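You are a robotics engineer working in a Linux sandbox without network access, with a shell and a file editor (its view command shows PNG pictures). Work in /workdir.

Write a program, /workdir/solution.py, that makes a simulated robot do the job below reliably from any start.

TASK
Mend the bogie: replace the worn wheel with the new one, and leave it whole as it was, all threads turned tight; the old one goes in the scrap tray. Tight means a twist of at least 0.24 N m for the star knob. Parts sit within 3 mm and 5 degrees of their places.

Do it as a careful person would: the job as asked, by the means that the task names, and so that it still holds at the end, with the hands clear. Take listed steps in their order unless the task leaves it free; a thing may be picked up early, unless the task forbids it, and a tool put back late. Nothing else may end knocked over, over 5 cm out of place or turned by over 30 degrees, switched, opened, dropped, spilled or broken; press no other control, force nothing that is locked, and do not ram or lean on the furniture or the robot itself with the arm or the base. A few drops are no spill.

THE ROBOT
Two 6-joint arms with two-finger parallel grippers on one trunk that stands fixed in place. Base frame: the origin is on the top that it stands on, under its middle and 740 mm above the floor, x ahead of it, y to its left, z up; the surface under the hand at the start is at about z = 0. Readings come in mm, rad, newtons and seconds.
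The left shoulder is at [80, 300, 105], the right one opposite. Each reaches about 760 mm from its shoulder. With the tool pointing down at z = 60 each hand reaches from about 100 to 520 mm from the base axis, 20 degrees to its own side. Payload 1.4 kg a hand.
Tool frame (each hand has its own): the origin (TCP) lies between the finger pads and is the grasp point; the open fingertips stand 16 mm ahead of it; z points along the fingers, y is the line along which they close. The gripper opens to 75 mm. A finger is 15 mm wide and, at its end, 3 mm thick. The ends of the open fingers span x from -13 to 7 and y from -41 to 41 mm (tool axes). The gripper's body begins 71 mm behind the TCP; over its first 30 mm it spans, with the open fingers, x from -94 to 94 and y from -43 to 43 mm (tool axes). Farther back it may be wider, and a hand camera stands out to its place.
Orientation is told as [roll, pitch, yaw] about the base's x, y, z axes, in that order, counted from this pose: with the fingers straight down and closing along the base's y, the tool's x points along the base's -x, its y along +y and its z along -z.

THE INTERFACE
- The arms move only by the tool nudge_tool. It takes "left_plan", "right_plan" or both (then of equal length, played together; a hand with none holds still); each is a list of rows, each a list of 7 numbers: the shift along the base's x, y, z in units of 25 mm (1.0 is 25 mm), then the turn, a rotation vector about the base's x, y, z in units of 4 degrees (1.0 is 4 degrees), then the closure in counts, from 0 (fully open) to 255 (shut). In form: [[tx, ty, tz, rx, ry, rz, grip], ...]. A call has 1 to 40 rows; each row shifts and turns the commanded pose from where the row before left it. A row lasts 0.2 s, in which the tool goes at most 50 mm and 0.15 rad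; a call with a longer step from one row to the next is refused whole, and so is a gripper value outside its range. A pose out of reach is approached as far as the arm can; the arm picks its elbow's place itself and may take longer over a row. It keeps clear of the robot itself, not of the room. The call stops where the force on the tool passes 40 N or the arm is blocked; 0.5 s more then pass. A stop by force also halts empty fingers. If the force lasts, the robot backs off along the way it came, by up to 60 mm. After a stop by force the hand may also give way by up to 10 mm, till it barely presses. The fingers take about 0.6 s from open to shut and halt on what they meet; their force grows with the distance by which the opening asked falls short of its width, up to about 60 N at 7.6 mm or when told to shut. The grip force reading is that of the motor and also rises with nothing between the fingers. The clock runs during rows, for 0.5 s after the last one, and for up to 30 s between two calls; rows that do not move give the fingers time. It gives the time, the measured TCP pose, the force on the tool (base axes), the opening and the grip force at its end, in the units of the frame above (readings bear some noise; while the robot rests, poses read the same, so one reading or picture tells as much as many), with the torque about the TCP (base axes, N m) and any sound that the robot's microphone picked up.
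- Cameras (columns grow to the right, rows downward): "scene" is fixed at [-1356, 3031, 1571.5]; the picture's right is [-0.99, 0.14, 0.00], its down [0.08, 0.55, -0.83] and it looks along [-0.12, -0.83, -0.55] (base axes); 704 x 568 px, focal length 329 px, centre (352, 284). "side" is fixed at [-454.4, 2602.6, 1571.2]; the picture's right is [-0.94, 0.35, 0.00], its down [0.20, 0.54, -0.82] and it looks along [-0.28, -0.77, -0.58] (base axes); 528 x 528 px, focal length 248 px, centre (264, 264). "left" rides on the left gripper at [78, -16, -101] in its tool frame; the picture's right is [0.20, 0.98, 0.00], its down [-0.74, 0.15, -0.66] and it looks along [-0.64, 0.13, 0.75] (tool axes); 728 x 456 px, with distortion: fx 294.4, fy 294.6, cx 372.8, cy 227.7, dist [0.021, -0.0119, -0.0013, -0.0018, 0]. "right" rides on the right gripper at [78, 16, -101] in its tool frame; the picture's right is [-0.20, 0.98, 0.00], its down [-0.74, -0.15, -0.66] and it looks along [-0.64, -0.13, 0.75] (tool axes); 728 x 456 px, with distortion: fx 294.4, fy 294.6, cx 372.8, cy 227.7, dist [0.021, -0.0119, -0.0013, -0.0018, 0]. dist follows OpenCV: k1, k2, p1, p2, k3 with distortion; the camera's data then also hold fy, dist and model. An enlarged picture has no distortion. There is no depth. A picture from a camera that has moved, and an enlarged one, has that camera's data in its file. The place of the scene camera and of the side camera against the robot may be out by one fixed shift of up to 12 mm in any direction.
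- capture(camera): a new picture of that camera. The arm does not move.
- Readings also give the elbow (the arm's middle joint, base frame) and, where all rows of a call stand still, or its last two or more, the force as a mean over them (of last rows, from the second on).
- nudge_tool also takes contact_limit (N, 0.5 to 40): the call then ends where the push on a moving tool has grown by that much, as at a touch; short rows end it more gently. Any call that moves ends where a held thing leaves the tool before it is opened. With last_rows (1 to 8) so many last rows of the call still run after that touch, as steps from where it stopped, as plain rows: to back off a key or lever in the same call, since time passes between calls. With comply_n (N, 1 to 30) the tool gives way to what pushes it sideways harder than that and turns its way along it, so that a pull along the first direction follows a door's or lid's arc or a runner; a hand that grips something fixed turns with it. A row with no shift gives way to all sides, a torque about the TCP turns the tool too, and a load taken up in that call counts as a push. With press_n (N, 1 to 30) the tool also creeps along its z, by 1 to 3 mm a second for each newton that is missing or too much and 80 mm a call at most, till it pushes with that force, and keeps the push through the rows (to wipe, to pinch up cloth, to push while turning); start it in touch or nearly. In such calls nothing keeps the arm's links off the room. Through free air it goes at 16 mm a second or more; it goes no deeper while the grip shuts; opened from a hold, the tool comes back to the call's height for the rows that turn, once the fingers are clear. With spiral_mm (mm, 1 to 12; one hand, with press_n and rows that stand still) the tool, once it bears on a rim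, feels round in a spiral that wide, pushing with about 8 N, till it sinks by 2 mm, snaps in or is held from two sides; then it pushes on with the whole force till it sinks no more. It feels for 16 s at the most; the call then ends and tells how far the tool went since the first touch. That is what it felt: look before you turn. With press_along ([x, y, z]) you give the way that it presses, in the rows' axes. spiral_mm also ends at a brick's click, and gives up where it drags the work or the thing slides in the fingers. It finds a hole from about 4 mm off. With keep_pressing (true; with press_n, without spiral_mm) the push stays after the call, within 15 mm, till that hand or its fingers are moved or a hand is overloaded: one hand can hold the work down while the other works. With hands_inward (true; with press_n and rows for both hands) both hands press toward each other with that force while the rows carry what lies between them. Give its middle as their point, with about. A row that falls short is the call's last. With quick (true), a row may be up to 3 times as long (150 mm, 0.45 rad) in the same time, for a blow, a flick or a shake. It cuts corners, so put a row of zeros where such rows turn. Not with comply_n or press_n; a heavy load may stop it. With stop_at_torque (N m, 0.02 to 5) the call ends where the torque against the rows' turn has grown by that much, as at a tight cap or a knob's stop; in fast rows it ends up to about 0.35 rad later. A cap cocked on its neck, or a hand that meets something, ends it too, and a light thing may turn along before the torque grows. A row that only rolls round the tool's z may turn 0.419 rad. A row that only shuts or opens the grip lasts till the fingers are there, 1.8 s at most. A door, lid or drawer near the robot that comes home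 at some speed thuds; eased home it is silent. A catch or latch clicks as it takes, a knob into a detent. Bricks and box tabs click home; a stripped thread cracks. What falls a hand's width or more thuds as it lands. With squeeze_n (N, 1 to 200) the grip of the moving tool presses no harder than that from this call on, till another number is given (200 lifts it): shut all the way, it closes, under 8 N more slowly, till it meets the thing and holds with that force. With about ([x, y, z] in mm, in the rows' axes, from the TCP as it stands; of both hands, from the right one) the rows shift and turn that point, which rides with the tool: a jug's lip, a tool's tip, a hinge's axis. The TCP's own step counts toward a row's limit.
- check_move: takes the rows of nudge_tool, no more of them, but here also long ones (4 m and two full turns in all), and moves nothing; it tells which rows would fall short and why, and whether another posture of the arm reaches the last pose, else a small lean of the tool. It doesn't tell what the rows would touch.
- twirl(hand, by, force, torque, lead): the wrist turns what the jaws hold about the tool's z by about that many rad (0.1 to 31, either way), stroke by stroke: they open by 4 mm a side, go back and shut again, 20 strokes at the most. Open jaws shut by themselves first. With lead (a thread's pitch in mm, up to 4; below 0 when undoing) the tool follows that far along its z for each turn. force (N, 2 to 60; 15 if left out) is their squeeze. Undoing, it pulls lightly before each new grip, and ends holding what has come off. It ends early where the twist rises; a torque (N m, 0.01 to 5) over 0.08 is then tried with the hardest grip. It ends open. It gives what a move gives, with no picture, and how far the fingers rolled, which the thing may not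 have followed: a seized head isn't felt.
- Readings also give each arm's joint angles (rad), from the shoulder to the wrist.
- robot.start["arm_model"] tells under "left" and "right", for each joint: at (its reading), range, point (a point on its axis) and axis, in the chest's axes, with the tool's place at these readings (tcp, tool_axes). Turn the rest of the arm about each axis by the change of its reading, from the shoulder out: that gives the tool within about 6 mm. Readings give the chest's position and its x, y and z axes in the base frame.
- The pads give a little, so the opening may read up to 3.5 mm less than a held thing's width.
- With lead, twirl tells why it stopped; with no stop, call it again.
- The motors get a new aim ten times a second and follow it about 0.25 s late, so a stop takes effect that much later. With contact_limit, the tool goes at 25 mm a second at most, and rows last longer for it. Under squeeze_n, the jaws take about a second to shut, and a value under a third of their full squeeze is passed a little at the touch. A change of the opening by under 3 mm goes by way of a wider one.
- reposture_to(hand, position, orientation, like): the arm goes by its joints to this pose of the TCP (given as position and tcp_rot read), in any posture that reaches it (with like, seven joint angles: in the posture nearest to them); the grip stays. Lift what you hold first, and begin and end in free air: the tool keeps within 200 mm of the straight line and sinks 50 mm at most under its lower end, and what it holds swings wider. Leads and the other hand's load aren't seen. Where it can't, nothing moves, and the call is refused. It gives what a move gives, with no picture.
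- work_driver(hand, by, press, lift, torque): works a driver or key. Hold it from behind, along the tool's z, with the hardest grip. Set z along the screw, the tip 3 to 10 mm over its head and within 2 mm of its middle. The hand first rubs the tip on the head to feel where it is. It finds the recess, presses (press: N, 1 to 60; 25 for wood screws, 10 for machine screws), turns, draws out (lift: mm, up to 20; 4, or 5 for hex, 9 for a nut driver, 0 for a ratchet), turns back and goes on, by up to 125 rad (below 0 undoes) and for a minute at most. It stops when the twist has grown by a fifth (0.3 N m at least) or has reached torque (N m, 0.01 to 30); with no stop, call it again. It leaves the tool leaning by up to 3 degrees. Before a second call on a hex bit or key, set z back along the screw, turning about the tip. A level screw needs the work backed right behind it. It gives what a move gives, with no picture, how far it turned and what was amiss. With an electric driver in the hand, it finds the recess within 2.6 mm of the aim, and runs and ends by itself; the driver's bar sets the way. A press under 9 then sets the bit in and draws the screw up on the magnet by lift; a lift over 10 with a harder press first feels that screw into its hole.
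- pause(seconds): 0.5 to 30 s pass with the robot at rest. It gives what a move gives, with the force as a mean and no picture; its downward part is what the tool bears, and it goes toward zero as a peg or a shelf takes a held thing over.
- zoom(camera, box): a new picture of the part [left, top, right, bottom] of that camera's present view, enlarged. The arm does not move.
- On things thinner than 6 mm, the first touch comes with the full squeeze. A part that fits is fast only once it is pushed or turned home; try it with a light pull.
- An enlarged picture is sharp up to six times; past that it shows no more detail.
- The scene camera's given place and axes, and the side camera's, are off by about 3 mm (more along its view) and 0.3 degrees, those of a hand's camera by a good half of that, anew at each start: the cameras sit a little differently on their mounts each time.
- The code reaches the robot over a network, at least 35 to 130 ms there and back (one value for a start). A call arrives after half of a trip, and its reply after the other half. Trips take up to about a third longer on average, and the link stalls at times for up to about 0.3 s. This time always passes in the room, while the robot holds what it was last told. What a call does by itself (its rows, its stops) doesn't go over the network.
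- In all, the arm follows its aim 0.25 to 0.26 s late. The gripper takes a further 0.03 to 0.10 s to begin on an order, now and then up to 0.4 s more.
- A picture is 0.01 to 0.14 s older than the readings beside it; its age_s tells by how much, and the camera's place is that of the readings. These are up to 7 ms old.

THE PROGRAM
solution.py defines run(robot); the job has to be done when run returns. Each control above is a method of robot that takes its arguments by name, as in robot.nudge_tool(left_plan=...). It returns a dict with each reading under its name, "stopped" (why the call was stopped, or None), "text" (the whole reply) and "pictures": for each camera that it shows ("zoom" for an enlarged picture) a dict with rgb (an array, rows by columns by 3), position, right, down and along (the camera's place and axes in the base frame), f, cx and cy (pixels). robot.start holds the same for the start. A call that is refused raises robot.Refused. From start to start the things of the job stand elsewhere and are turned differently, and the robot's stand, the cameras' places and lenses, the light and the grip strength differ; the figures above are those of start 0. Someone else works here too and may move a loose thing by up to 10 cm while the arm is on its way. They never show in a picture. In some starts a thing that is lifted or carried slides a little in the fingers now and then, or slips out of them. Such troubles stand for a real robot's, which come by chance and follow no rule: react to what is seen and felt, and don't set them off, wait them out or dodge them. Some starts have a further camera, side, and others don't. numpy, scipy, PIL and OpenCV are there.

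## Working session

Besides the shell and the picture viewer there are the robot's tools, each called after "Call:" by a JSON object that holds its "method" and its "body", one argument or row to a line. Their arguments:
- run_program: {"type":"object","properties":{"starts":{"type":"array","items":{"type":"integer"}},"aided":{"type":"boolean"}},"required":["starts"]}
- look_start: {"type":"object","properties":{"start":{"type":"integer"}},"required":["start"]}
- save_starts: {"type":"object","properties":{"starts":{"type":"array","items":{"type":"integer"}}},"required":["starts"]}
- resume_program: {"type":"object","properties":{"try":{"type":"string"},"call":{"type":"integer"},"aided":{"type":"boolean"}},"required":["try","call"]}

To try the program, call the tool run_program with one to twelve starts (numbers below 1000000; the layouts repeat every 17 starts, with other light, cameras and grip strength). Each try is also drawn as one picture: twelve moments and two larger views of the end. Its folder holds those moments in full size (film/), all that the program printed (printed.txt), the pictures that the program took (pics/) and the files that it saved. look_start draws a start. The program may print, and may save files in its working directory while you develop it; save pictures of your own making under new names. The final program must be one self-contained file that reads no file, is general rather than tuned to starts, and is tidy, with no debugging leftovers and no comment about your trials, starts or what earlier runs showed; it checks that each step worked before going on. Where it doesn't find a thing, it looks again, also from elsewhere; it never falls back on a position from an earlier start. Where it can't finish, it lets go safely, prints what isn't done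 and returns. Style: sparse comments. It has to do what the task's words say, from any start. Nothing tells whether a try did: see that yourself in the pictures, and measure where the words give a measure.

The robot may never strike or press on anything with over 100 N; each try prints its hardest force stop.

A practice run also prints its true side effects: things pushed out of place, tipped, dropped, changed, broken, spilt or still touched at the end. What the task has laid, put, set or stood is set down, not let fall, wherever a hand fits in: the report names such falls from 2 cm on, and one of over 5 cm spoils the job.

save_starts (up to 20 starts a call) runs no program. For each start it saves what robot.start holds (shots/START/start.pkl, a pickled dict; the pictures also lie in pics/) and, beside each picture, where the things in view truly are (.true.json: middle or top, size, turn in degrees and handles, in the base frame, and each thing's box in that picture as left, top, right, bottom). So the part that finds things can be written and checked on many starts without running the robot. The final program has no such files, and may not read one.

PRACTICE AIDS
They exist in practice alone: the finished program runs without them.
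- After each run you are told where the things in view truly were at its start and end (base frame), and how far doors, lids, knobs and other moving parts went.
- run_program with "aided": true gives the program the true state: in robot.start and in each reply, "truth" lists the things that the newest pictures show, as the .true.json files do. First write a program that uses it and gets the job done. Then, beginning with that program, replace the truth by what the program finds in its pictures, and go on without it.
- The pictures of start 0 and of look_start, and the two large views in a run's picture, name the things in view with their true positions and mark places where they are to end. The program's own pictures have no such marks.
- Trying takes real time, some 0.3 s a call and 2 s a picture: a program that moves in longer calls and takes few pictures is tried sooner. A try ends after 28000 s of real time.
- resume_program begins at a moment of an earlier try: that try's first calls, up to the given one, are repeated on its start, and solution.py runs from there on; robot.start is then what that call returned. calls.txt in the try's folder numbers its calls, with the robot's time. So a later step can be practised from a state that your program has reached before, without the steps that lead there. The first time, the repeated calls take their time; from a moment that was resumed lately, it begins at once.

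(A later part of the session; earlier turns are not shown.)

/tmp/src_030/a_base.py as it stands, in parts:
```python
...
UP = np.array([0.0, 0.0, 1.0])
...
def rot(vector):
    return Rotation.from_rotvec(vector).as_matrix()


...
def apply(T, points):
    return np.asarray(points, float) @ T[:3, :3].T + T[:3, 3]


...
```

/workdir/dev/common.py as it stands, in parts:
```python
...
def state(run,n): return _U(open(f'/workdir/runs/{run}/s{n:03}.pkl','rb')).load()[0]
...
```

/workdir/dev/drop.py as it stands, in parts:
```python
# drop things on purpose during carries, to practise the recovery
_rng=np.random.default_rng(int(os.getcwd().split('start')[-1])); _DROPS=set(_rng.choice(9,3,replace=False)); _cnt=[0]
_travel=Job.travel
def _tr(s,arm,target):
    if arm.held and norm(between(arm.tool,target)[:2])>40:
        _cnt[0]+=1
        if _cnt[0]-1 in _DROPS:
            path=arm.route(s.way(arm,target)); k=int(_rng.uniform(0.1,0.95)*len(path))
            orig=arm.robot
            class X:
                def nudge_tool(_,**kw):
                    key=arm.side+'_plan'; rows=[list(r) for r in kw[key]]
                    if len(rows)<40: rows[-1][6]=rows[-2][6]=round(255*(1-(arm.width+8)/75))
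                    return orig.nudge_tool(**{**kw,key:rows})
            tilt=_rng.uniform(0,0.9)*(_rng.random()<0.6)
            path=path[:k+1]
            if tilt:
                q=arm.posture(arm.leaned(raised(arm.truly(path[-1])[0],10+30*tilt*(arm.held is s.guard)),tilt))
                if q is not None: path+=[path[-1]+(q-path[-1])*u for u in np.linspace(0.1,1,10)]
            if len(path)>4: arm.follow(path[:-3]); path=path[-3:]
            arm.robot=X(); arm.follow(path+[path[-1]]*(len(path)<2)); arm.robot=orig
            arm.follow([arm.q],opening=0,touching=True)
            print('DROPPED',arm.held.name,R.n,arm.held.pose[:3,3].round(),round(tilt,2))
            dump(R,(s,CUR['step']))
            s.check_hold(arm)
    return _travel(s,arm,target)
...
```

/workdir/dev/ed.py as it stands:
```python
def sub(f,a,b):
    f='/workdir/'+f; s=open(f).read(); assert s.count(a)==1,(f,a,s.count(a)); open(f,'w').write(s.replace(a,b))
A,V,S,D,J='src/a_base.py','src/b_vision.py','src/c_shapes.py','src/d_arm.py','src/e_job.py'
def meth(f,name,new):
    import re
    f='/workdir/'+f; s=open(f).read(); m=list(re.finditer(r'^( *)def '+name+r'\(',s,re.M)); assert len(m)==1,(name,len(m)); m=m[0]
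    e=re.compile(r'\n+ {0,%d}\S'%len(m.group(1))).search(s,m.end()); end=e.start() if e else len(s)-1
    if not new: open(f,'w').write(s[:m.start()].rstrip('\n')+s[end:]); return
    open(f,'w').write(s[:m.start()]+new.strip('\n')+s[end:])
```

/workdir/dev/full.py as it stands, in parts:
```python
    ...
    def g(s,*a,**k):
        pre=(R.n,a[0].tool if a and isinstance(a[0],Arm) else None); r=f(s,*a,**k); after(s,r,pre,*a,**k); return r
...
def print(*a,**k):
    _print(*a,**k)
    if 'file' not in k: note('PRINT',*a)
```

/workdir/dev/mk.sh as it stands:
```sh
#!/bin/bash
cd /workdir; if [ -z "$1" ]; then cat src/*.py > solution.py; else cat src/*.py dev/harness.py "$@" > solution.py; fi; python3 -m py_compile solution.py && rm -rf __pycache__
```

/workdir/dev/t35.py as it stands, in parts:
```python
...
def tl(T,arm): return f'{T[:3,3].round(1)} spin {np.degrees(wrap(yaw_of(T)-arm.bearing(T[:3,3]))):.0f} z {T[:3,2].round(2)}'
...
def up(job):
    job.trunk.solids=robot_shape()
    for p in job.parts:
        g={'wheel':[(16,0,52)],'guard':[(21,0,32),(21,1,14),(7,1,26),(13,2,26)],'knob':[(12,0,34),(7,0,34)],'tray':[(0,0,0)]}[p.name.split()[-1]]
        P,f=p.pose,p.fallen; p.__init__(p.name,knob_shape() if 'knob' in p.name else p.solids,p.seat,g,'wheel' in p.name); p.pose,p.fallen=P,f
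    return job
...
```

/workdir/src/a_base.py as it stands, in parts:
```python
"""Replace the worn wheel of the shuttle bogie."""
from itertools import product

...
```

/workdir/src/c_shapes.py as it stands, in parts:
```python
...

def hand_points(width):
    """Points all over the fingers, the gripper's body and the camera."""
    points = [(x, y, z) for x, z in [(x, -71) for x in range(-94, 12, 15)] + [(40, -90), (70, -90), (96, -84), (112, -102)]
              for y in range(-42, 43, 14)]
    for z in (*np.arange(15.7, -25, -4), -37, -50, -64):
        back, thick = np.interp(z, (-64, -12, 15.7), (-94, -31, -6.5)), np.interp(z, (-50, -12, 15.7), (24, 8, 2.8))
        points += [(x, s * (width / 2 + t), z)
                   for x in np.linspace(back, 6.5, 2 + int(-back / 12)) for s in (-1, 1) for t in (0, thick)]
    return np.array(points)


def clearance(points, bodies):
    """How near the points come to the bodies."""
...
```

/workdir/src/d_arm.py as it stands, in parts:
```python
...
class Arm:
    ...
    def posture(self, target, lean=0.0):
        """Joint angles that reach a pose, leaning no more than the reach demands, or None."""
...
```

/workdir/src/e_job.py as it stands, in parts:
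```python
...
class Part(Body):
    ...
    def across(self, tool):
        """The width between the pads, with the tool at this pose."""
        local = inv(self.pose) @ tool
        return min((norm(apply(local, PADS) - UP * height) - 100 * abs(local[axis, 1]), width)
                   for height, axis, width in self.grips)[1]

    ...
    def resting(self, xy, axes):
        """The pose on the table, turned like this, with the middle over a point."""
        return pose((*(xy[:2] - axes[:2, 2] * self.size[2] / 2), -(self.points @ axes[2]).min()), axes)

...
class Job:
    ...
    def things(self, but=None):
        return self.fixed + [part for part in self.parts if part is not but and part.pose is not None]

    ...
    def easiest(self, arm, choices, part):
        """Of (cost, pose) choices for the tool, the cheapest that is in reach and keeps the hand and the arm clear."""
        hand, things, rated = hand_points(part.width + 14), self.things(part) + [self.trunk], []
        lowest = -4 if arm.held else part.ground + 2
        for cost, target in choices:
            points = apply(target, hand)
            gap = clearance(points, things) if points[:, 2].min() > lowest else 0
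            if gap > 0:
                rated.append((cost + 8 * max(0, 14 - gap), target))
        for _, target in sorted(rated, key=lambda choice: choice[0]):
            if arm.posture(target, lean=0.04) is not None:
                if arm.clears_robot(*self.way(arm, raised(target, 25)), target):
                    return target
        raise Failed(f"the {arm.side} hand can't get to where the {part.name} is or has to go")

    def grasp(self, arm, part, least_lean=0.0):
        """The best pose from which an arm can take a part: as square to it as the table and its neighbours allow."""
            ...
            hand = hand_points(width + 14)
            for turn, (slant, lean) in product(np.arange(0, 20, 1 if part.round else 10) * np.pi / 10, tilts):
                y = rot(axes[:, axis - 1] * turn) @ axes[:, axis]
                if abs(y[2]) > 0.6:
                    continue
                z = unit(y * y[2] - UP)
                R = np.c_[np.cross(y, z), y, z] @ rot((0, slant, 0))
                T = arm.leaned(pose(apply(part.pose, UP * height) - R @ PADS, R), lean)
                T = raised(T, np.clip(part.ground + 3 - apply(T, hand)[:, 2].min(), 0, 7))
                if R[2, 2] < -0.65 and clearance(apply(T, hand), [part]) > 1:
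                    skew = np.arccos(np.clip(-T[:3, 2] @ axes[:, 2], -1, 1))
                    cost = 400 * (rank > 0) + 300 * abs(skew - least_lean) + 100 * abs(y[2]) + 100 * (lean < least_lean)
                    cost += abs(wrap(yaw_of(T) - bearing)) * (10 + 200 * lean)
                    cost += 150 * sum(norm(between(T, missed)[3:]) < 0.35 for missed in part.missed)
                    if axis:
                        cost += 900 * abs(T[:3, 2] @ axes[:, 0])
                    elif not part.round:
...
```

```bash
cd /workdir && cat > dev/t36.py <<'E'
from t35 import *
job=up(state('031_start58',89)); g=job.guard; arm=job.arm; arm.held=None
g.pose=g.resting(np.array([210,133.]),rot(UP*np.radians(-36.8))@rot((-1.92,0,0)))
def easiest(arm,choices,part):
    hand=hand_points(part.width+14)
    for c,T in sorted(choices,key=lambda c:c[0]):
        p=apply(T,hand); print(round(c),tl(T,arm),part.across(T),p[:,2].min().round(1),[(getattr(b,'name','f'),round(clearance(p,[b]),1)) for b in job.things(part)+[job.trunk] if clearance(p,[b])<14],arm.posture(T,.04) is not None)
job.easiest=easiest; job.grasp(arm,g)
E
OMP_NUM_THREADS=1 python3 dev/t36.py
```

```text
487 [216.7 142.   19.9] spin 100 z [-0.29 -0.38 -0.88] 32 3.0 [('f', np.float64(-0.5)), ('f', np.float64(-9.7)), ('left knob', np.float64(-5.3))] True
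517 [216.2 141.2  20. ] spin 100 z [-0.23 -0.31 -0.92] 32 3.0 [('f', np.float64(0.3)), ('f', np.float64(-8.8)), ('left knob', np.float64(-3.7))] True
547 [215.6 140.4  19.9] spin 101 z [-0.18 -0.24 -0.96] 32 3.0 [('f', np.float64(-2.9)), ('f', np.float64(-6.1)), ('left knob', np.float64(-1.3))] True
908 [210.9 137.5  25.6] spin 12 z [-0.2  -0.27 -0.94] 26 2.0 [('f', np.float64(11.4)), ('worn wheel', np.float64(12.0)), ('left knob', np.float64(1.9))] True
935 [214.1 135.1  25.6] spin -168 z [-0.2  -0.27 -0.94] 26 2.0 [('left knob', np.float64(-2.2))] False
998 [210.  138.   26.1] spin 12 z [-0.12 -0.33 -0.93] 26 2.0 [('f', np.float64(13.6)), ('left knob', np.float64(1.3))] True
998 [211.7 136.9  26.1] spin 12 z [-0.28 -0.21 -0.93] 26 2.0 [('f', np.float64(7.2)), ('worn wheel', np.float64(6.7)), ('left knob', np.float64(3.1))] True
1024 [214.8 134.4  26.1] spin -168 z [-0.28 -0.21 -0.93] 26 2.0 [('left knob', np.float64(0.1))] False
1024 [213.3 135.8  26.1] spin -168 z [-0.12 -0.33 -0.93] 26 2.0 [('left knob', np.float64(-1.7))] False
1087 [209.2 138.5  26.5] spin 12 z [-0.04 -0.39 -0.92] 26 2.0 [('left knob', np.float64(1.0))] True
1087 [212.5 136.3  26.5] spin 12 z [-0.36 -0.15 -0.92] 26 2.0 [('f', np.float64(1.7)), ('worn wheel', np.float64(-0.7)), ('left knob', np.float64(4.5))] True
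1113 [215.5 133.8  26.5] spin -168 z [-0.36 -0.15 -0.92] 26 2.0 [('left knob', np.float64(-0.1))] False
1113 [212.5 136.4  26.5] spin -168 z [-0.04 -0.39 -0.92] 26 2.0 [('left knob', np.float64(-2.4))] False
1174 [208.4 138.9  26.6] spin 12 z [ 0.04 -0.44 -0.9 ] 26 1.9 [('left knob', np.float64(0.4))] True
1174 [213.3 135.7  26.7] spin 12 z [-0.43 -0.08 -0.9 ] 26 2.0 [('f', np.float64(2.4)), ('worn wheel', np.float64(-7.0)), ('left knob', np.float64(5.3))] True
1201 [216.2 133.1  26.6] spin -168 z [-0.43 -0.08 -0.9 ] 26 1.9 [('f', np.float64(9.1)), ('left knob', np.float64(0.3))] False
1201 [211.7 137.   26.7] spin -168 z [ 0.04 -0.44 -0.9 ] 26 2.0 [('left knob', np.float64(-2.9))] False
1258 [207.6 139.3  26.1] spin 12 z [ 0.12 -0.49 -0.87] 26 1.3 [('left knob', np.float64(-0.8))] True
1258 [214.1 135.1  26.8] spin 12 z [-0.5  -0.02 -0.87] 26 2.0 [('f', np.float64(-0.7)), ('worn wheel', np.float64(-10.4)), ('right knob', np.float64(12.9)), ('left knob', np.float64(5.7))] True
1285 [216.7 132.4  26.1] spin -168 z [-0.5  -0.02 -0.87] 26 1.3 [('f', np.float64(3.5)), ('worn wheel', np.float64(10.0)), ('left knob', np.float64(1.5))] False
1285 [210.8 137.5  26.8] spin -168 z [ 0.12 -0.49 -0.87] 26 2.0 [('left knob', np.float64(-2.2))] False
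1339 [206.8 139.6  25.5] spin 12 z [ 0.2  -0.53 -0.82] 26 0.8 [('left knob', np.float64(-1.4))] True
1339 [214.9 134.4  26.7] spin 12 z [-0.56  0.05 -0.82] 26 2.0 [('f', np.float64(-4.5)), ('worn wheel', np.float64(-9.7)), ('right knob', np.float64(10.6)), ('left knob', np.float64(5.8))] True
1366 [217.3 131.8  25.5] spin -168 z [-0.56  0.05 -0.82] 26 0.8 [('f', np.float64(0.0)), ('worn wheel', np.float64(7.6)), ('left knob', np.float64(2.5))] False
1366 [210.  138.1  26.7] spin -168 z [ 0.2  -0.53 -0.82] 26 2.0 [('left knob', np.float64(-2.4))] False
1416 [206.  139.9  24.9] spin 13 z [ 0.28 -0.56 -0.78] 26 0.4 [('left knob', np.float64(-1.1)), ('f', np.float64(13.2))] True
1416 [215.5 133.7  26.4] spin 12 z [-0.62  0.11 -0.78] 26 2.0 [('f', np.float64(-8.4)), ('worn wheel', np.float64(-10.7)), ('right knob', np.float64(8.4)), ('left knob', np.float64(5.8))] True
1443 [217.7 131.1  24.9] spin -168 z [-0.62  0.11 -0.78] 26 0.4 [('f', np.float64(-0.2)), ('worn wheel', np.float64(-0.6)), ('left knob', np.float64(3.4))] False
1443 [209.1 138.5  26.4] spin -168 z [ 0.28 -0.56 -0.78] 26 2.0 [('left knob', np.float64(-3.1)), ('f', np.float64(12.0))] False
1488 [205.3 140.1  24.2] spin 13 z [ 0.36 -0.6  -0.72] 26 0.1 [('left knob', np.float64(-2.3)), ('f', np.float64(7.5))] True
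1488 [216.2 133.1  26.6] spin 12 z [-0.67  0.18 -0.72] 26 -0.4 [('f', np.float64(-8.0)), ('worn wheel', np.float64(-10.3)), ('right knob', np.float64(5.4)), ('left knob', np.float64(5.8))] False
1514 [218.1 130.5  24.2] spin -168 z [-0.67  0.18 -0.72] 26 0.1 [('f', np.float64(-5.9)), ('worn wheel', np.float64(-1.4)), ('left knob', np.float64(4.2))] False
1514 [208.3 139.   26.6] spin -168 z [ 0.36 -0.6  -0.72] 26 -0.4 [('left knob', np.float64(-4.3)), ('f', np.float64(3.3))] False
1553 [204.7 140.2  23.4] spin 13 z [ 0.43 -0.62 -0.65] 26 -0.7 [('left knob', np.float64(-2.4)), ('f', np.float64(-0.4))] True
1553 [216.8 132.4  26.1] spin 12 z [-0.72  0.24 -0.65] 26 -11.5 [('f', np.float64(-8.3)), ('worn wheel', np.float64(-9.7)), ('right knob', np.float64(3.7)), ('left knob', np.float64(5.6))] False
1580 [218.4 129.9  23.4] spin -168 z [-0.72  0.24 -0.65] 26 -0.7 [('f', np.float64(-8.9)), ('worn wheel', np.float64(-2.9)), ('left knob', np.float64(4.8))] False
1580 [207.5 139.3  26.1] spin -168 z [ 0.43 -0.62 -0.65] 26 -11.5 [('left knob', np.float64(-3.2)), ('f', np.float64(-0.1))] False
```

```bash
cd /workdir && python3 - <<'E'
import sys; sys.path.insert(0,'dev')
from ed import *
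sub(J,"hand, things, rated = hand_points(part.width + 14), self.things(part) + [self.trunk], []","things, rated = self.things(part) + [self.trunk], []")
sub(J,"            points = apply(target, hand)\n","            points = apply(target, hand_points(part.across(arm.tool if arm.held else target) + 14))\n")
sub(J,"[:, 2].min(), 0, 7))","[:, 2].min(), 0, 8))")
sub(S,"def hand_points(width):","@lru_cache\ndef hand_points(width):")
sub(A,"from itertools import product","from functools import lru_cache\nfrom itertools import product")
sub('dev/drop.py',"tilt=_rng.uniform(0,0.9)*(_rng.random()<0.6)","tilt=0")
sub('dev/drop.py',"_rng.choice(9,3,replace=False)","_rng.choice(11,4,replace=False)")
E
OMP_NUM_THREADS=1 python3 dev/t35.py | head -9; dev/mk.sh dev/full.py dev/drop.py
```

```text
  guard [203.1  123.78  15.64] rot [-105.68   35.15  -24.61] tilt 110
     grasp [210.9 137.5  25.6] spin 12 z [-0.2  -0.27 -0.94] width 26 slant 1.57 0.1
     put [138.8  72.   27.4] spin -18 z [ 0.72 -0.   -0.7 ] tilt 44 4.6
  guard [141.47  70.     0.  ] rot [ -0.   0. -90.] tilt 0
     grasp [141.5  70.   31.2] spin 72 z [-0.2   0.   -0.98] width 32 slant 0.2 0.2
  guard [190.  30.   0.] rot [ -0.    -0.   -91.67] tilt 0
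     grasp [188.   30.1  31. ] spin 64 z [ 0.  0. -1.] width 32 slant 0.0 0.2
  guard [190.  30.   0.] rot [ 0.    0.   91.67] tilt 0
     grasp [192.   30.1  31. ] spin -113 z [ 0.  0. -1.] width 32 slant 0.0 0.2
```

Call:
{"method": "run_program", "body": {
  "starts": [55,56,57,59,60,61,62,63,64,65,66,70],
  "aided": true
}}

```text
start 55: the program ran to its end; ended at 598 s after 309 calls; force stops 0; side effects: none; picture: runs/032_start55/film.png
truly, at the start (base frame, mm): wheel middle [430.0, 199.0, 13.0], turned 34.0 degrees; scrap tray top [309.0, 430.0, 4.0], turned -90.0 degrees; scrap tray middle [309.0, 430.0, 18.0], turned -90.0 degrees; leaflet middle [638.0, 241.0, 133.0], turned -83.0 degrees
truly, at the end (base frame, mm): wheel middle [309.0, 102.0, 38.0], turned 25.0 degrees; wheel guard middle [180.0, -24.0, 13.0], turned -174.0 degrees; scrap tray middle [309.0, 430.0, 18.0], turned -90.0 degrees
  [147] stopped in row 9 (left hand): the held thing left the tool
Trying again: the guard isn't in the fingers.
Trying again: the fingers don't get round the guard.
Trying again: the guard has turned in the fingers.
Trying again: the fingers don't get round the guard.
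Trying again: the guard has turned in the fingers.
DROPPED guard 307 [176. -16.  65.] 0
FAILED the guard isn't in the fingers 307
real 899 cpu 82

start 56: the program ran to its end; ended at 355 s after 117 calls; force stops 0; side effects: none; picture: runs/032_start56/film.png
truly, at the start (base frame, mm): scrap tray middle [259.0, 430.0, 18.0], turned -90.0 degrees; leaflet middle [577.0, 137.0, 133.0], turned -91.0 degrees
truly, at the end (base frame, mm): wheel middle [259.0, 198.0, 38.0], turned -90.0 degrees; wheel middle [94.0, 66.0, 13.0], turned -2.0 degrees; wheel guard middle [205.0, 124.0, 11.0], turned -111.0 degrees; star knob middle [163.0, 149.0, 9.0], turned 86.0 degrees; star knob middle [144.0, 81.0, 9.0], turned 1.0 degrees; worn wheel middle [259.0, 102.0, 38.0], turned -90.0 degrees; scrap tray middle [259.0, 430.0, 18.0], turned -90.0 degrees; leaflet middle [577.0, 137.0, 133.0], turned -91.0 degrees
DROPPED right knob 52 [217.  92.  75.] 0
Trying again: the right knob isn't in the fingers.
DROPPED guard 107 [237.  85.  91.] 0
Trying again: the guard isn't in the fingers.
Trying again: the left hand can't get to where the guard is or has to go.
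Trying again: the left hand can't get to where the guard is or has to go.
Trying again: the left hand can't get to where the guard is or has to go.
Trying again: the left hand can't get to where the guard is or has to go.
FAILED the left hand can't get to where the guard is or has to go 116
real 568 cpu 72

start 57: the program ran to its end; ended at 1106 s after 464 calls; force stops 0; side effects: none; picture: runs/032_start57/film.png
truly, at the start (base frame, mm): scrap tray top [309.0, 430.0, 4.0], turned -90.0 degrees; leaflet middle [575.0, 214.0, 133.0], turned -80.0 degrees; scrap tray middle [309.0, 430.0, 18.0], turned -90.0 degrees
truly, at the end (base frame, mm): wheel middle [309.0, 198.0, 38.0], turned -90.0 degrees; wheel middle [309.0, 102.0, 38.0], turned 106.0 degrees; wheel guard middle [309.0, 150.0, 65.0], turned -91.0 degrees; star knob middle [309.0, 198.0, 70.0], turned -93.0 degrees; star knob middle [309.0, 102.0, 70.0], turned 140.0 degrees; worn wheel middle [309.0, 430.0, 17.0], turned -40.0 degrees; scrap tray middle [309.0, 430.0, 18.0], turned -90.0 degrees; leaflet middle [617.0, 226.0, 133.0], turned -88.0 degrees
DROPPED right knob 46 [272.  89.  89.] 0
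Trying again: the right knob isn't in the fingers.
Trying again: the right knob has turned in the fingers.
DROPPED new wheel 226 [156. -94.  39.] 0
Trying again: the new wheel isn't in the fingers.
DROPPED new wheel 251 [139. -89.  40.] 0
Trying again: the new wheel isn't in the fingers.
DROPPED new wheel 291 [291.  82.  93.] 0
Trying again: the new wheel isn't in the fingers.
done
real 1667 cpu 216

start 59: the program ran to its end; ended at 559 s after 254 calls; force stops 0; side effects: none; picture: runs/032_start59/film.png
truly, at the start (base frame, mm): wheel middle [394.0, 169.0, 38.0], turned -135.0 degrees; wheel middle [61.0, -140.0, 13.0], turned -81.0 degrees; wheel guard middle [360.0, 135.0, 65.0], turned -135.0 degrees; star knob middle [394.0, 169.0, 70.0], turned -135.0 degrees; scrap tray top [558.0, 333.0, 4.0], turned -135.0 degrees; scrap tray middle [558.0, 333.0, 18.0], turned -135.0 degrees; leaflet middle [638.0, 0.0, 133.0], turned -147.0 degrees
truly, at the end (base frame, mm): wheel middle [394.0, 169.0, 38.0], turned -135.0 degrees; wheel middle [326.0, 101.0, 38.0], turned -12.0 degrees; wheel guard middle [334.0, 165.0, 13.0], turned -139.0 degrees; star knob middle [347.0, 241.0, 9.0], turned -71.0 degrees; star knob middle [224.0, 120.0, 9.0], turned -127.0 degrees; scrap tray middle [559.0, 333.0, 18.0], turned -135.0 degrees
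DROPPED new wheel 146 [243.  42.  42.] 0
Trying again: the new wheel isn't in the fingers.
DROPPED new wheel 162 [232.  33.  42.] 0
Trying again: the new wheel isn't in the fingers.
DROPPED new wheel 178 [207.   9.  45.] 0
Trying again: the new wheel isn't in the fingers.
DROPPED guard 226 [357. 137.  90.] 0
Trying again: the guard isn't in the fingers.
Trying again: the fingers don't get round the guard.
Trying again: the left hand can't get to where the guard is or has to go.
Trying again: the left hand can't get to where the guard is or has to go.
Trying again: the left hand can't get to where the guard is or has to go.
FAILED the left hand can't get to where the guard is or has to go 253
real 871 cpu 101

start 60: the program ran to its end; ended at 1544 s after 604 calls; force stops 0; side effects: none; picture: runs/032_start60/film.png
truly, at the start (base frame, mm): wheel middle [259.0, 248.0, 38.0], turned -90.0 degrees; wheel middle [150.0, 205.0, 13.0], turned -49.0 degrees; wheel guard middle [259.0, 200.0, 65.0], turned -90.0 degrees; star knob middle [259.0, 248.0, 70.0], turned -90.0 degrees; star knob middle [259.0, 152.0, 70.0], turned -90.0 degrees; worn wheel middle [259.0, 152.0, 38.0], turned -90.0 degrees; scrap tray top [259.0, 480.0, 4.0], turned -90.0 degrees; leaflet middle [496.0, 166.0, 133.0], turned -72.0 degrees; scrap tray middle [259.0, 480.0, 18.0], turned -90.0 degrees
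truly, at the end (base frame, mm): wheel middle [259.0, 248.0, 38.0], turned -90.0 degrees; wheel middle [259.0, 152.0, 38.0], turned -79.0 degrees; wheel guard middle [259.0, 200.0, 65.0], turned -90.0 degrees; star knob middle [259.0, 248.0, 78.0], turned 42.0 degrees; star knob middle [147.0, 135.0, 17.0], turned 140.0 degrees; worn wheel middle [258.0, 479.0, 17.0], turned -31.0 degrees; scrap tray top [259.0, 480.0, 4.0], turned -90.0 degrees; scrap tray middle [259.0, 480.0, 18.0], turned -90.0 degrees; leaflet middle [496.0, 166.0, 133.0], turned -72.0 degrees
DROPPED right knob 50 [183. 121.  42.] 0
Trying again: the right knob isn't in the fingers.
DROPPED right knob 102 [170. 131.  65.] 0
Trying again: the right knob isn't in the fingers.
DROPPED left knob 135 [181. 131.  43.] 0
Trying again: the left knob isn't in the fingers.
DROPPED guard 152 [232.  24.  12.] 0
  [180] stopped in row 6 (left hand): the held thing left the tool
Trying again: the new wheel isn't in the fingers.
Trying again: the fingers don't get round the right knob.
Trying again: the fingers don't get round the right knob.
Trying again: the left hand can't get to where the right knob is or has to go.
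Trying again: a place is out of the arm's reach.
Trying again: a place is out of the arm's reach.
FAILED a place is out of the arm's reach 603
real 2313 cpu 570

start 61: the program ran to its end; ended at 336 s after 127 calls; force stops 0; side effects: none; picture: runs/032_start61/film.png
truly, at the start (base frame, mm): scrap tray middle [259.0, 430.0, 18.0], turned -90.0 degrees; leaflet middle [519.0, 17.0, 133.0], turned -89.0 degrees
truly, at the end (base frame, mm): wheel middle [259.0, 198.0, 38.0], turned -90.0 degrees; star knob middle [186.0, 164.0, 9.0], turned 102.0 degrees; worn wheel middle [191.0, 345.0, 26.0], turned -109.0 degrees; scrap tray top [260.0, 435.0, 4.0], turned -92.0 degrees; scrap tray middle [260.0, 435.0, 18.0], turned -92.0 degrees; leaflet middle [519.0, 17.0, 133.0], turned -89.0 degrees
DROPPED worn wheel 110 [261. 279.  67.] 0
Trying again: the worn wheel isn't in the fingers.
Trying again: the left hand can't get to where the worn wheel is or has to go.
Trying again: the left hand can't get to where the worn wheel is or has to go.
Trying again: the left hand can't get to where the worn wheel is or has to go.
Trying again: the left hand can't get to where the worn wheel is or has to go.
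FAILED the left hand can't get to where the worn wheel is or has to go 126
real 535 cpu 45

start 62: the program ran to its end; ended at 970 s after 422 calls; force stops 0; side effects: none; picture: runs/032_start62/film.png
truly, at the start (base frame, mm): wheel middle [309.0, 298.0, 38.0], turned -90.0 degrees; wheel guard middle [309.0, 250.0, 65.0], turned -90.0 degrees; star knob middle [309.0, 298.0, 70.0], turned -90.0 degrees; leaflet middle [570.0, 316.0, 133.0], turned -103.0 degrees; scrap tray middle [309.0, 530.0, 18.0], turned -90.0 degrees
truly, at the end (base frame, mm): wheel middle [309.0, 298.0, 38.0], turned -90.0 degrees; wheel middle [309.0, 202.0, 38.0], turned 27.0 degrees; wheel guard middle [309.0, 250.0, 65.0], turned -90.0 degrees; star knob middle [309.0, 298.0, 78.0], turned 33.0 degrees; scrap tray middle [309.0, 530.0, 18.0], turned -90.0 degrees; leaflet middle [570.0, 316.0, 133.0], turned -103.0 degrees
DROPPED worn wheel 108 [331. 469.  57.] 0
Trying again: the worn wheel isn't in the fingers.
DROPPED new wheel 154 [304. 196.  92.] 0
Trying again: the new wheel isn't in the fingers.
DROPPED left knob 231 [299. 326.  94.] 0
Trying again: the left knob isn't in the fingers.
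DROPPED left knob 282 [318. 293.  89.] 0
Trying again: the left knob isn't in the fingers.
FAILED the right knob isn't to be found 421
real 1477 cpu 272

start 63: the program ran to its end; ended at 913 s after 409 calls; force stops 0; side effects: none; picture: runs/032_start63/film.png
truly, at the start (base frame, mm): wheel middle [418.0, -126.0, 13.0], turned -4.0 degrees; scrap tray top [309.0, 430.0, 4.0], turned -90.0 degrees; leaflet middle [583.0, 262.0, 133.0], turned -90.0 degrees; scrap tray middle [309.0, 430.0, 18.0], turned -90.0 degrees
truly, at the end (base frame, mm): wheel middle [309.0, 199.0, 38.0], turned -89.0 degrees; wheel middle [309.0, 102.0, 38.0], turned 111.0 degrees; wheel guard middle [309.0, 151.0, 65.0], turned -90.0 degrees; star knob middle [309.0, 198.0, 70.0], turned -105.0 degrees; star knob middle [309.0, 102.0, 70.0], turned 167.0 degrees; worn wheel middle [310.0, 430.0, 17.0], turned 111.0 degrees; scrap tray top [309.0, 430.0, 4.0], turned -90.0 degrees; scrap tray middle [309.0, 430.0, 18.0], turned -90.0 degrees; leaflet middle [583.0, 262.0, 133.0], turned -90.0 degrees
DROPPED worn wheel 102 [308. 197.  90.] 0
Trying again: the worn wheel isn't in the fingers.
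DROPPED worn wheel 133 [213. 192.  43.] 0
Trying again: the worn wheel isn't in the fingers.
DROPPED guard 220 [241.  75.  91.] 0
Trying again: the guard isn't in the fingers.
DROPPED guard 238 [194.  58.  81.] 0
Trying again: the guard isn't in the fingers.
done
real 1447 cpu 137

start 64: the program ran to its end; ended at 665 s after 285 calls; force stops 0; side effects: shuttle knob is still touched; picture: runs/032_start64/film.png
truly, at the start (base frame, mm): leaflet middle [494.0, 202.0, 133.0], turned -83.0 degrees; scrap tray middle [209.0, 430.0, 18.0], turned -90.0 degrees
truly, at the end (base frame, mm): wheel middle [209.0, 102.0, 38.0], turned 113.0 degrees; wheel guard middle [209.0, 150.0, 65.0], turned -90.0 degrees; star knob middle [59.0, 189.0, 18.0], turned 120.0 degrees; star knob middle [120.0, 107.0, 9.0], turned -170.0 degrees; scrap tray middle [209.0, 430.0, 18.0], turned -90.0 degrees; leaflet middle [583.0, 230.0, 133.0], turned -98.0 degrees
DROPPED new wheel 140 [222. 102.  90.] 0
Trying again: the new wheel isn't in the fingers.
DROPPED new wheel 156 [153.  41.  38.] 0
Trying again: the new wheel isn't in the fingers.
DROPPED left knob 227 [212. 198.  90.] 0
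Trying again: the left knob isn't in the fingers.
Trying again: a place is out of the arm's reach.
Trying again: a place is out of the arm's reach.
Trying again: a place is out of the arm's reach.
Trying again: a place is out of the arm's reach.
FAILED a place is out of the arm's reach 284
real 1107 cpu 157

start 65: the program ran to its end; ended at 968 s after 369 calls; force stops 0; side effects: none; picture: runs/032_start65/film.png
truly, at the start (base frame, mm): wheel middle [309.0, 298.0, 38.0], turned -90.0 degrees; wheel guard middle [309.0, 250.0, 65.0], turned -90.0 degrees; star knob middle [309.0, 298.0, 70.0], turned -90.0 degrees; leaflet middle [577.0, 147.0, 133.0], turned -74.0 degrees; scrap tray middle [309.0, 530.0, 18.0], turned -90.0 degrees
truly, at the end (base frame, mm): wheel middle [309.0, 298.0, 38.0], turned -90.0 degrees; wheel guard middle [309.0, 250.0, 65.0], turned -90.0 degrees; star knob middle [124.0, 563.0, 9.0], turned 26.0 degrees; scrap tray top [309.0, 530.0, 4.0], turned -90.0 degrees; scrap tray middle [309.0, 530.0, 18.0], turned -90.0 degrees
DROPPED right knob 45 [223. 172.  41.] 0
Trying again: the right knob isn't in the fingers.
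Trying again: the right knob has turned in the fingers.
DROPPED left knob 278 [281. 375.  45.] 0
Trying again: the left knob isn't in the fingers.
Trying again: the left knob doesn't come down.
Trying again: the left knob doesn't come down.
Trying again: the left knob doesn't come down.
Trying again: the left knob doesn't come down.
DROPPED left knob 367 [129. 573.  46.] 0
FAILED the left knob isn't in the fingers 367
real 1588 cpu 366

start 66: the program ran to its end; ended at 1475 s after 774 calls; force stops 1, the hardest at 40 N; side effects: none; picture: runs/032_start66/film.png
truly, at the start (base frame, mm): scrap tray top [309.0, 480.0, 4.0], turned -90.0 degrees; leaflet middle [570.0, 230.0, 133.0], turned -101.0 degrees; scrap tray middle [309.0, 480.0, 18.0], turned -90.0 degrees
truly, at the end (base frame, mm): wheel middle [309.0, 248.0, 38.0], turned -90.0 degrees; wheel middle [309.0, 152.0, 38.0], turned 71.0 degrees; wheel guard middle [309.0, 201.0, 65.0], turned 90.0 degrees; star knob middle [309.0, 248.0, 70.0], turned -54.0 degrees; star knob middle [309.0, 152.0, 70.0], turned 172.0 degrees; worn wheel middle [306.0, 480.0, 17.0], turned -27.0 degrees; scrap tray top [309.0, 480.0, 4.0], turned -90.0 degrees; scrap tray middle [309.0, 480.0, 18.0], turned -90.0 degrees; leaflet middle [570.0, 230.0, 133.0], turned -101.0 degrees
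DROPPED guard 88 [217. 125.  43.] 0
Trying again: the guard isn't in the fingers.
Trying again: the fingers don't get round the guard.
Trying again: the guard doesn't come free.
Trying again: the right hand can't get to where the guard is or has to go.
DROPPED new wheel 269 [307. 157.  91.] 0
Trying again: the new wheel isn't in the fingers.
DROPPED new wheel 291 [209.  86.  68.] 0
Trying again: the new wheel isn't in the fingers.
DROPPED guard 345 [238.  87.  91.] 0
Trying again: the guard isn't in the fingers.
Trying again: the guard has turned in the fingers.
Trying again: the guard doesn't come free.
  [463] stopped in row 3 (left hand): the force on the tool passed its limit at 40 N (the readings are from after the stop)
done
real 2086 cpu 272

start 70: the program ran to its end; ended at 516 s after 195 calls; force stops 0; side effects: none; picture: runs/032_start70/film.png
truly, at the start (base frame, mm): wheel middle [448.0, 91.0, 38.0], turned 180.0 degrees; wheel guard middle [400.0, 91.0, 65.0], turned -180.0 degrees; star knob middle [448.0, 91.0, 70.0], turned -180.0 degrees; worn wheel middle [352.0, 91.0, 38.0], turned 180.0 degrees; leaflet middle [427.0, -123.0, 133.0], turned -171.0 degrees; scrap tray middle [680.0, 91.0, 18.0], turned -180.0 degrees
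truly, at the end (base frame, mm): wheel middle [448.0, 91.0, 38.0], turned 180.0 degrees; star knob middle [349.0, 182.0, 9.0], turned -152.0 degrees; worn wheel middle [681.0, 90.0, 17.0], turned -15.0 degrees; scrap tray top [680.0, 91.0, 4.0], turned 180.0 degrees; leaflet middle [427.0, -123.0, 133.0], turned -171.0 degrees
DROPPED worn wheel 128 [652.  87.  54.] 0
Trying again: the worn wheel isn't in the fingers.
FAILED the worn wheel isn't to be found 193
real 802 cpu 98
```

```bash
cd /workdir; ls; wc -l src/*.py; ls runs | tail -30
```

```text
dev
pics
runs
shots
solution.py
src
src_024
start0
   90 src/a_base.py
  236 src/b_vision.py
  174 src/c_shapes.py
  252 src/d_arm.py
  723 src/e_job.py
 1475 total
030_start15
030_start20
030_start22
030_start25
030_start26
030_start30
030_start36
030_start38
030_start41
030_start8
031_start42
031_start44
031_start47
031_start48
031_start52
031_start53
031_start54
031_start58
032_start55
032_start56
032_start57
032_start59
032_start60
032_start61
032_start62
032_start63
032_start64
032_start65
032_start66
032_start70
```

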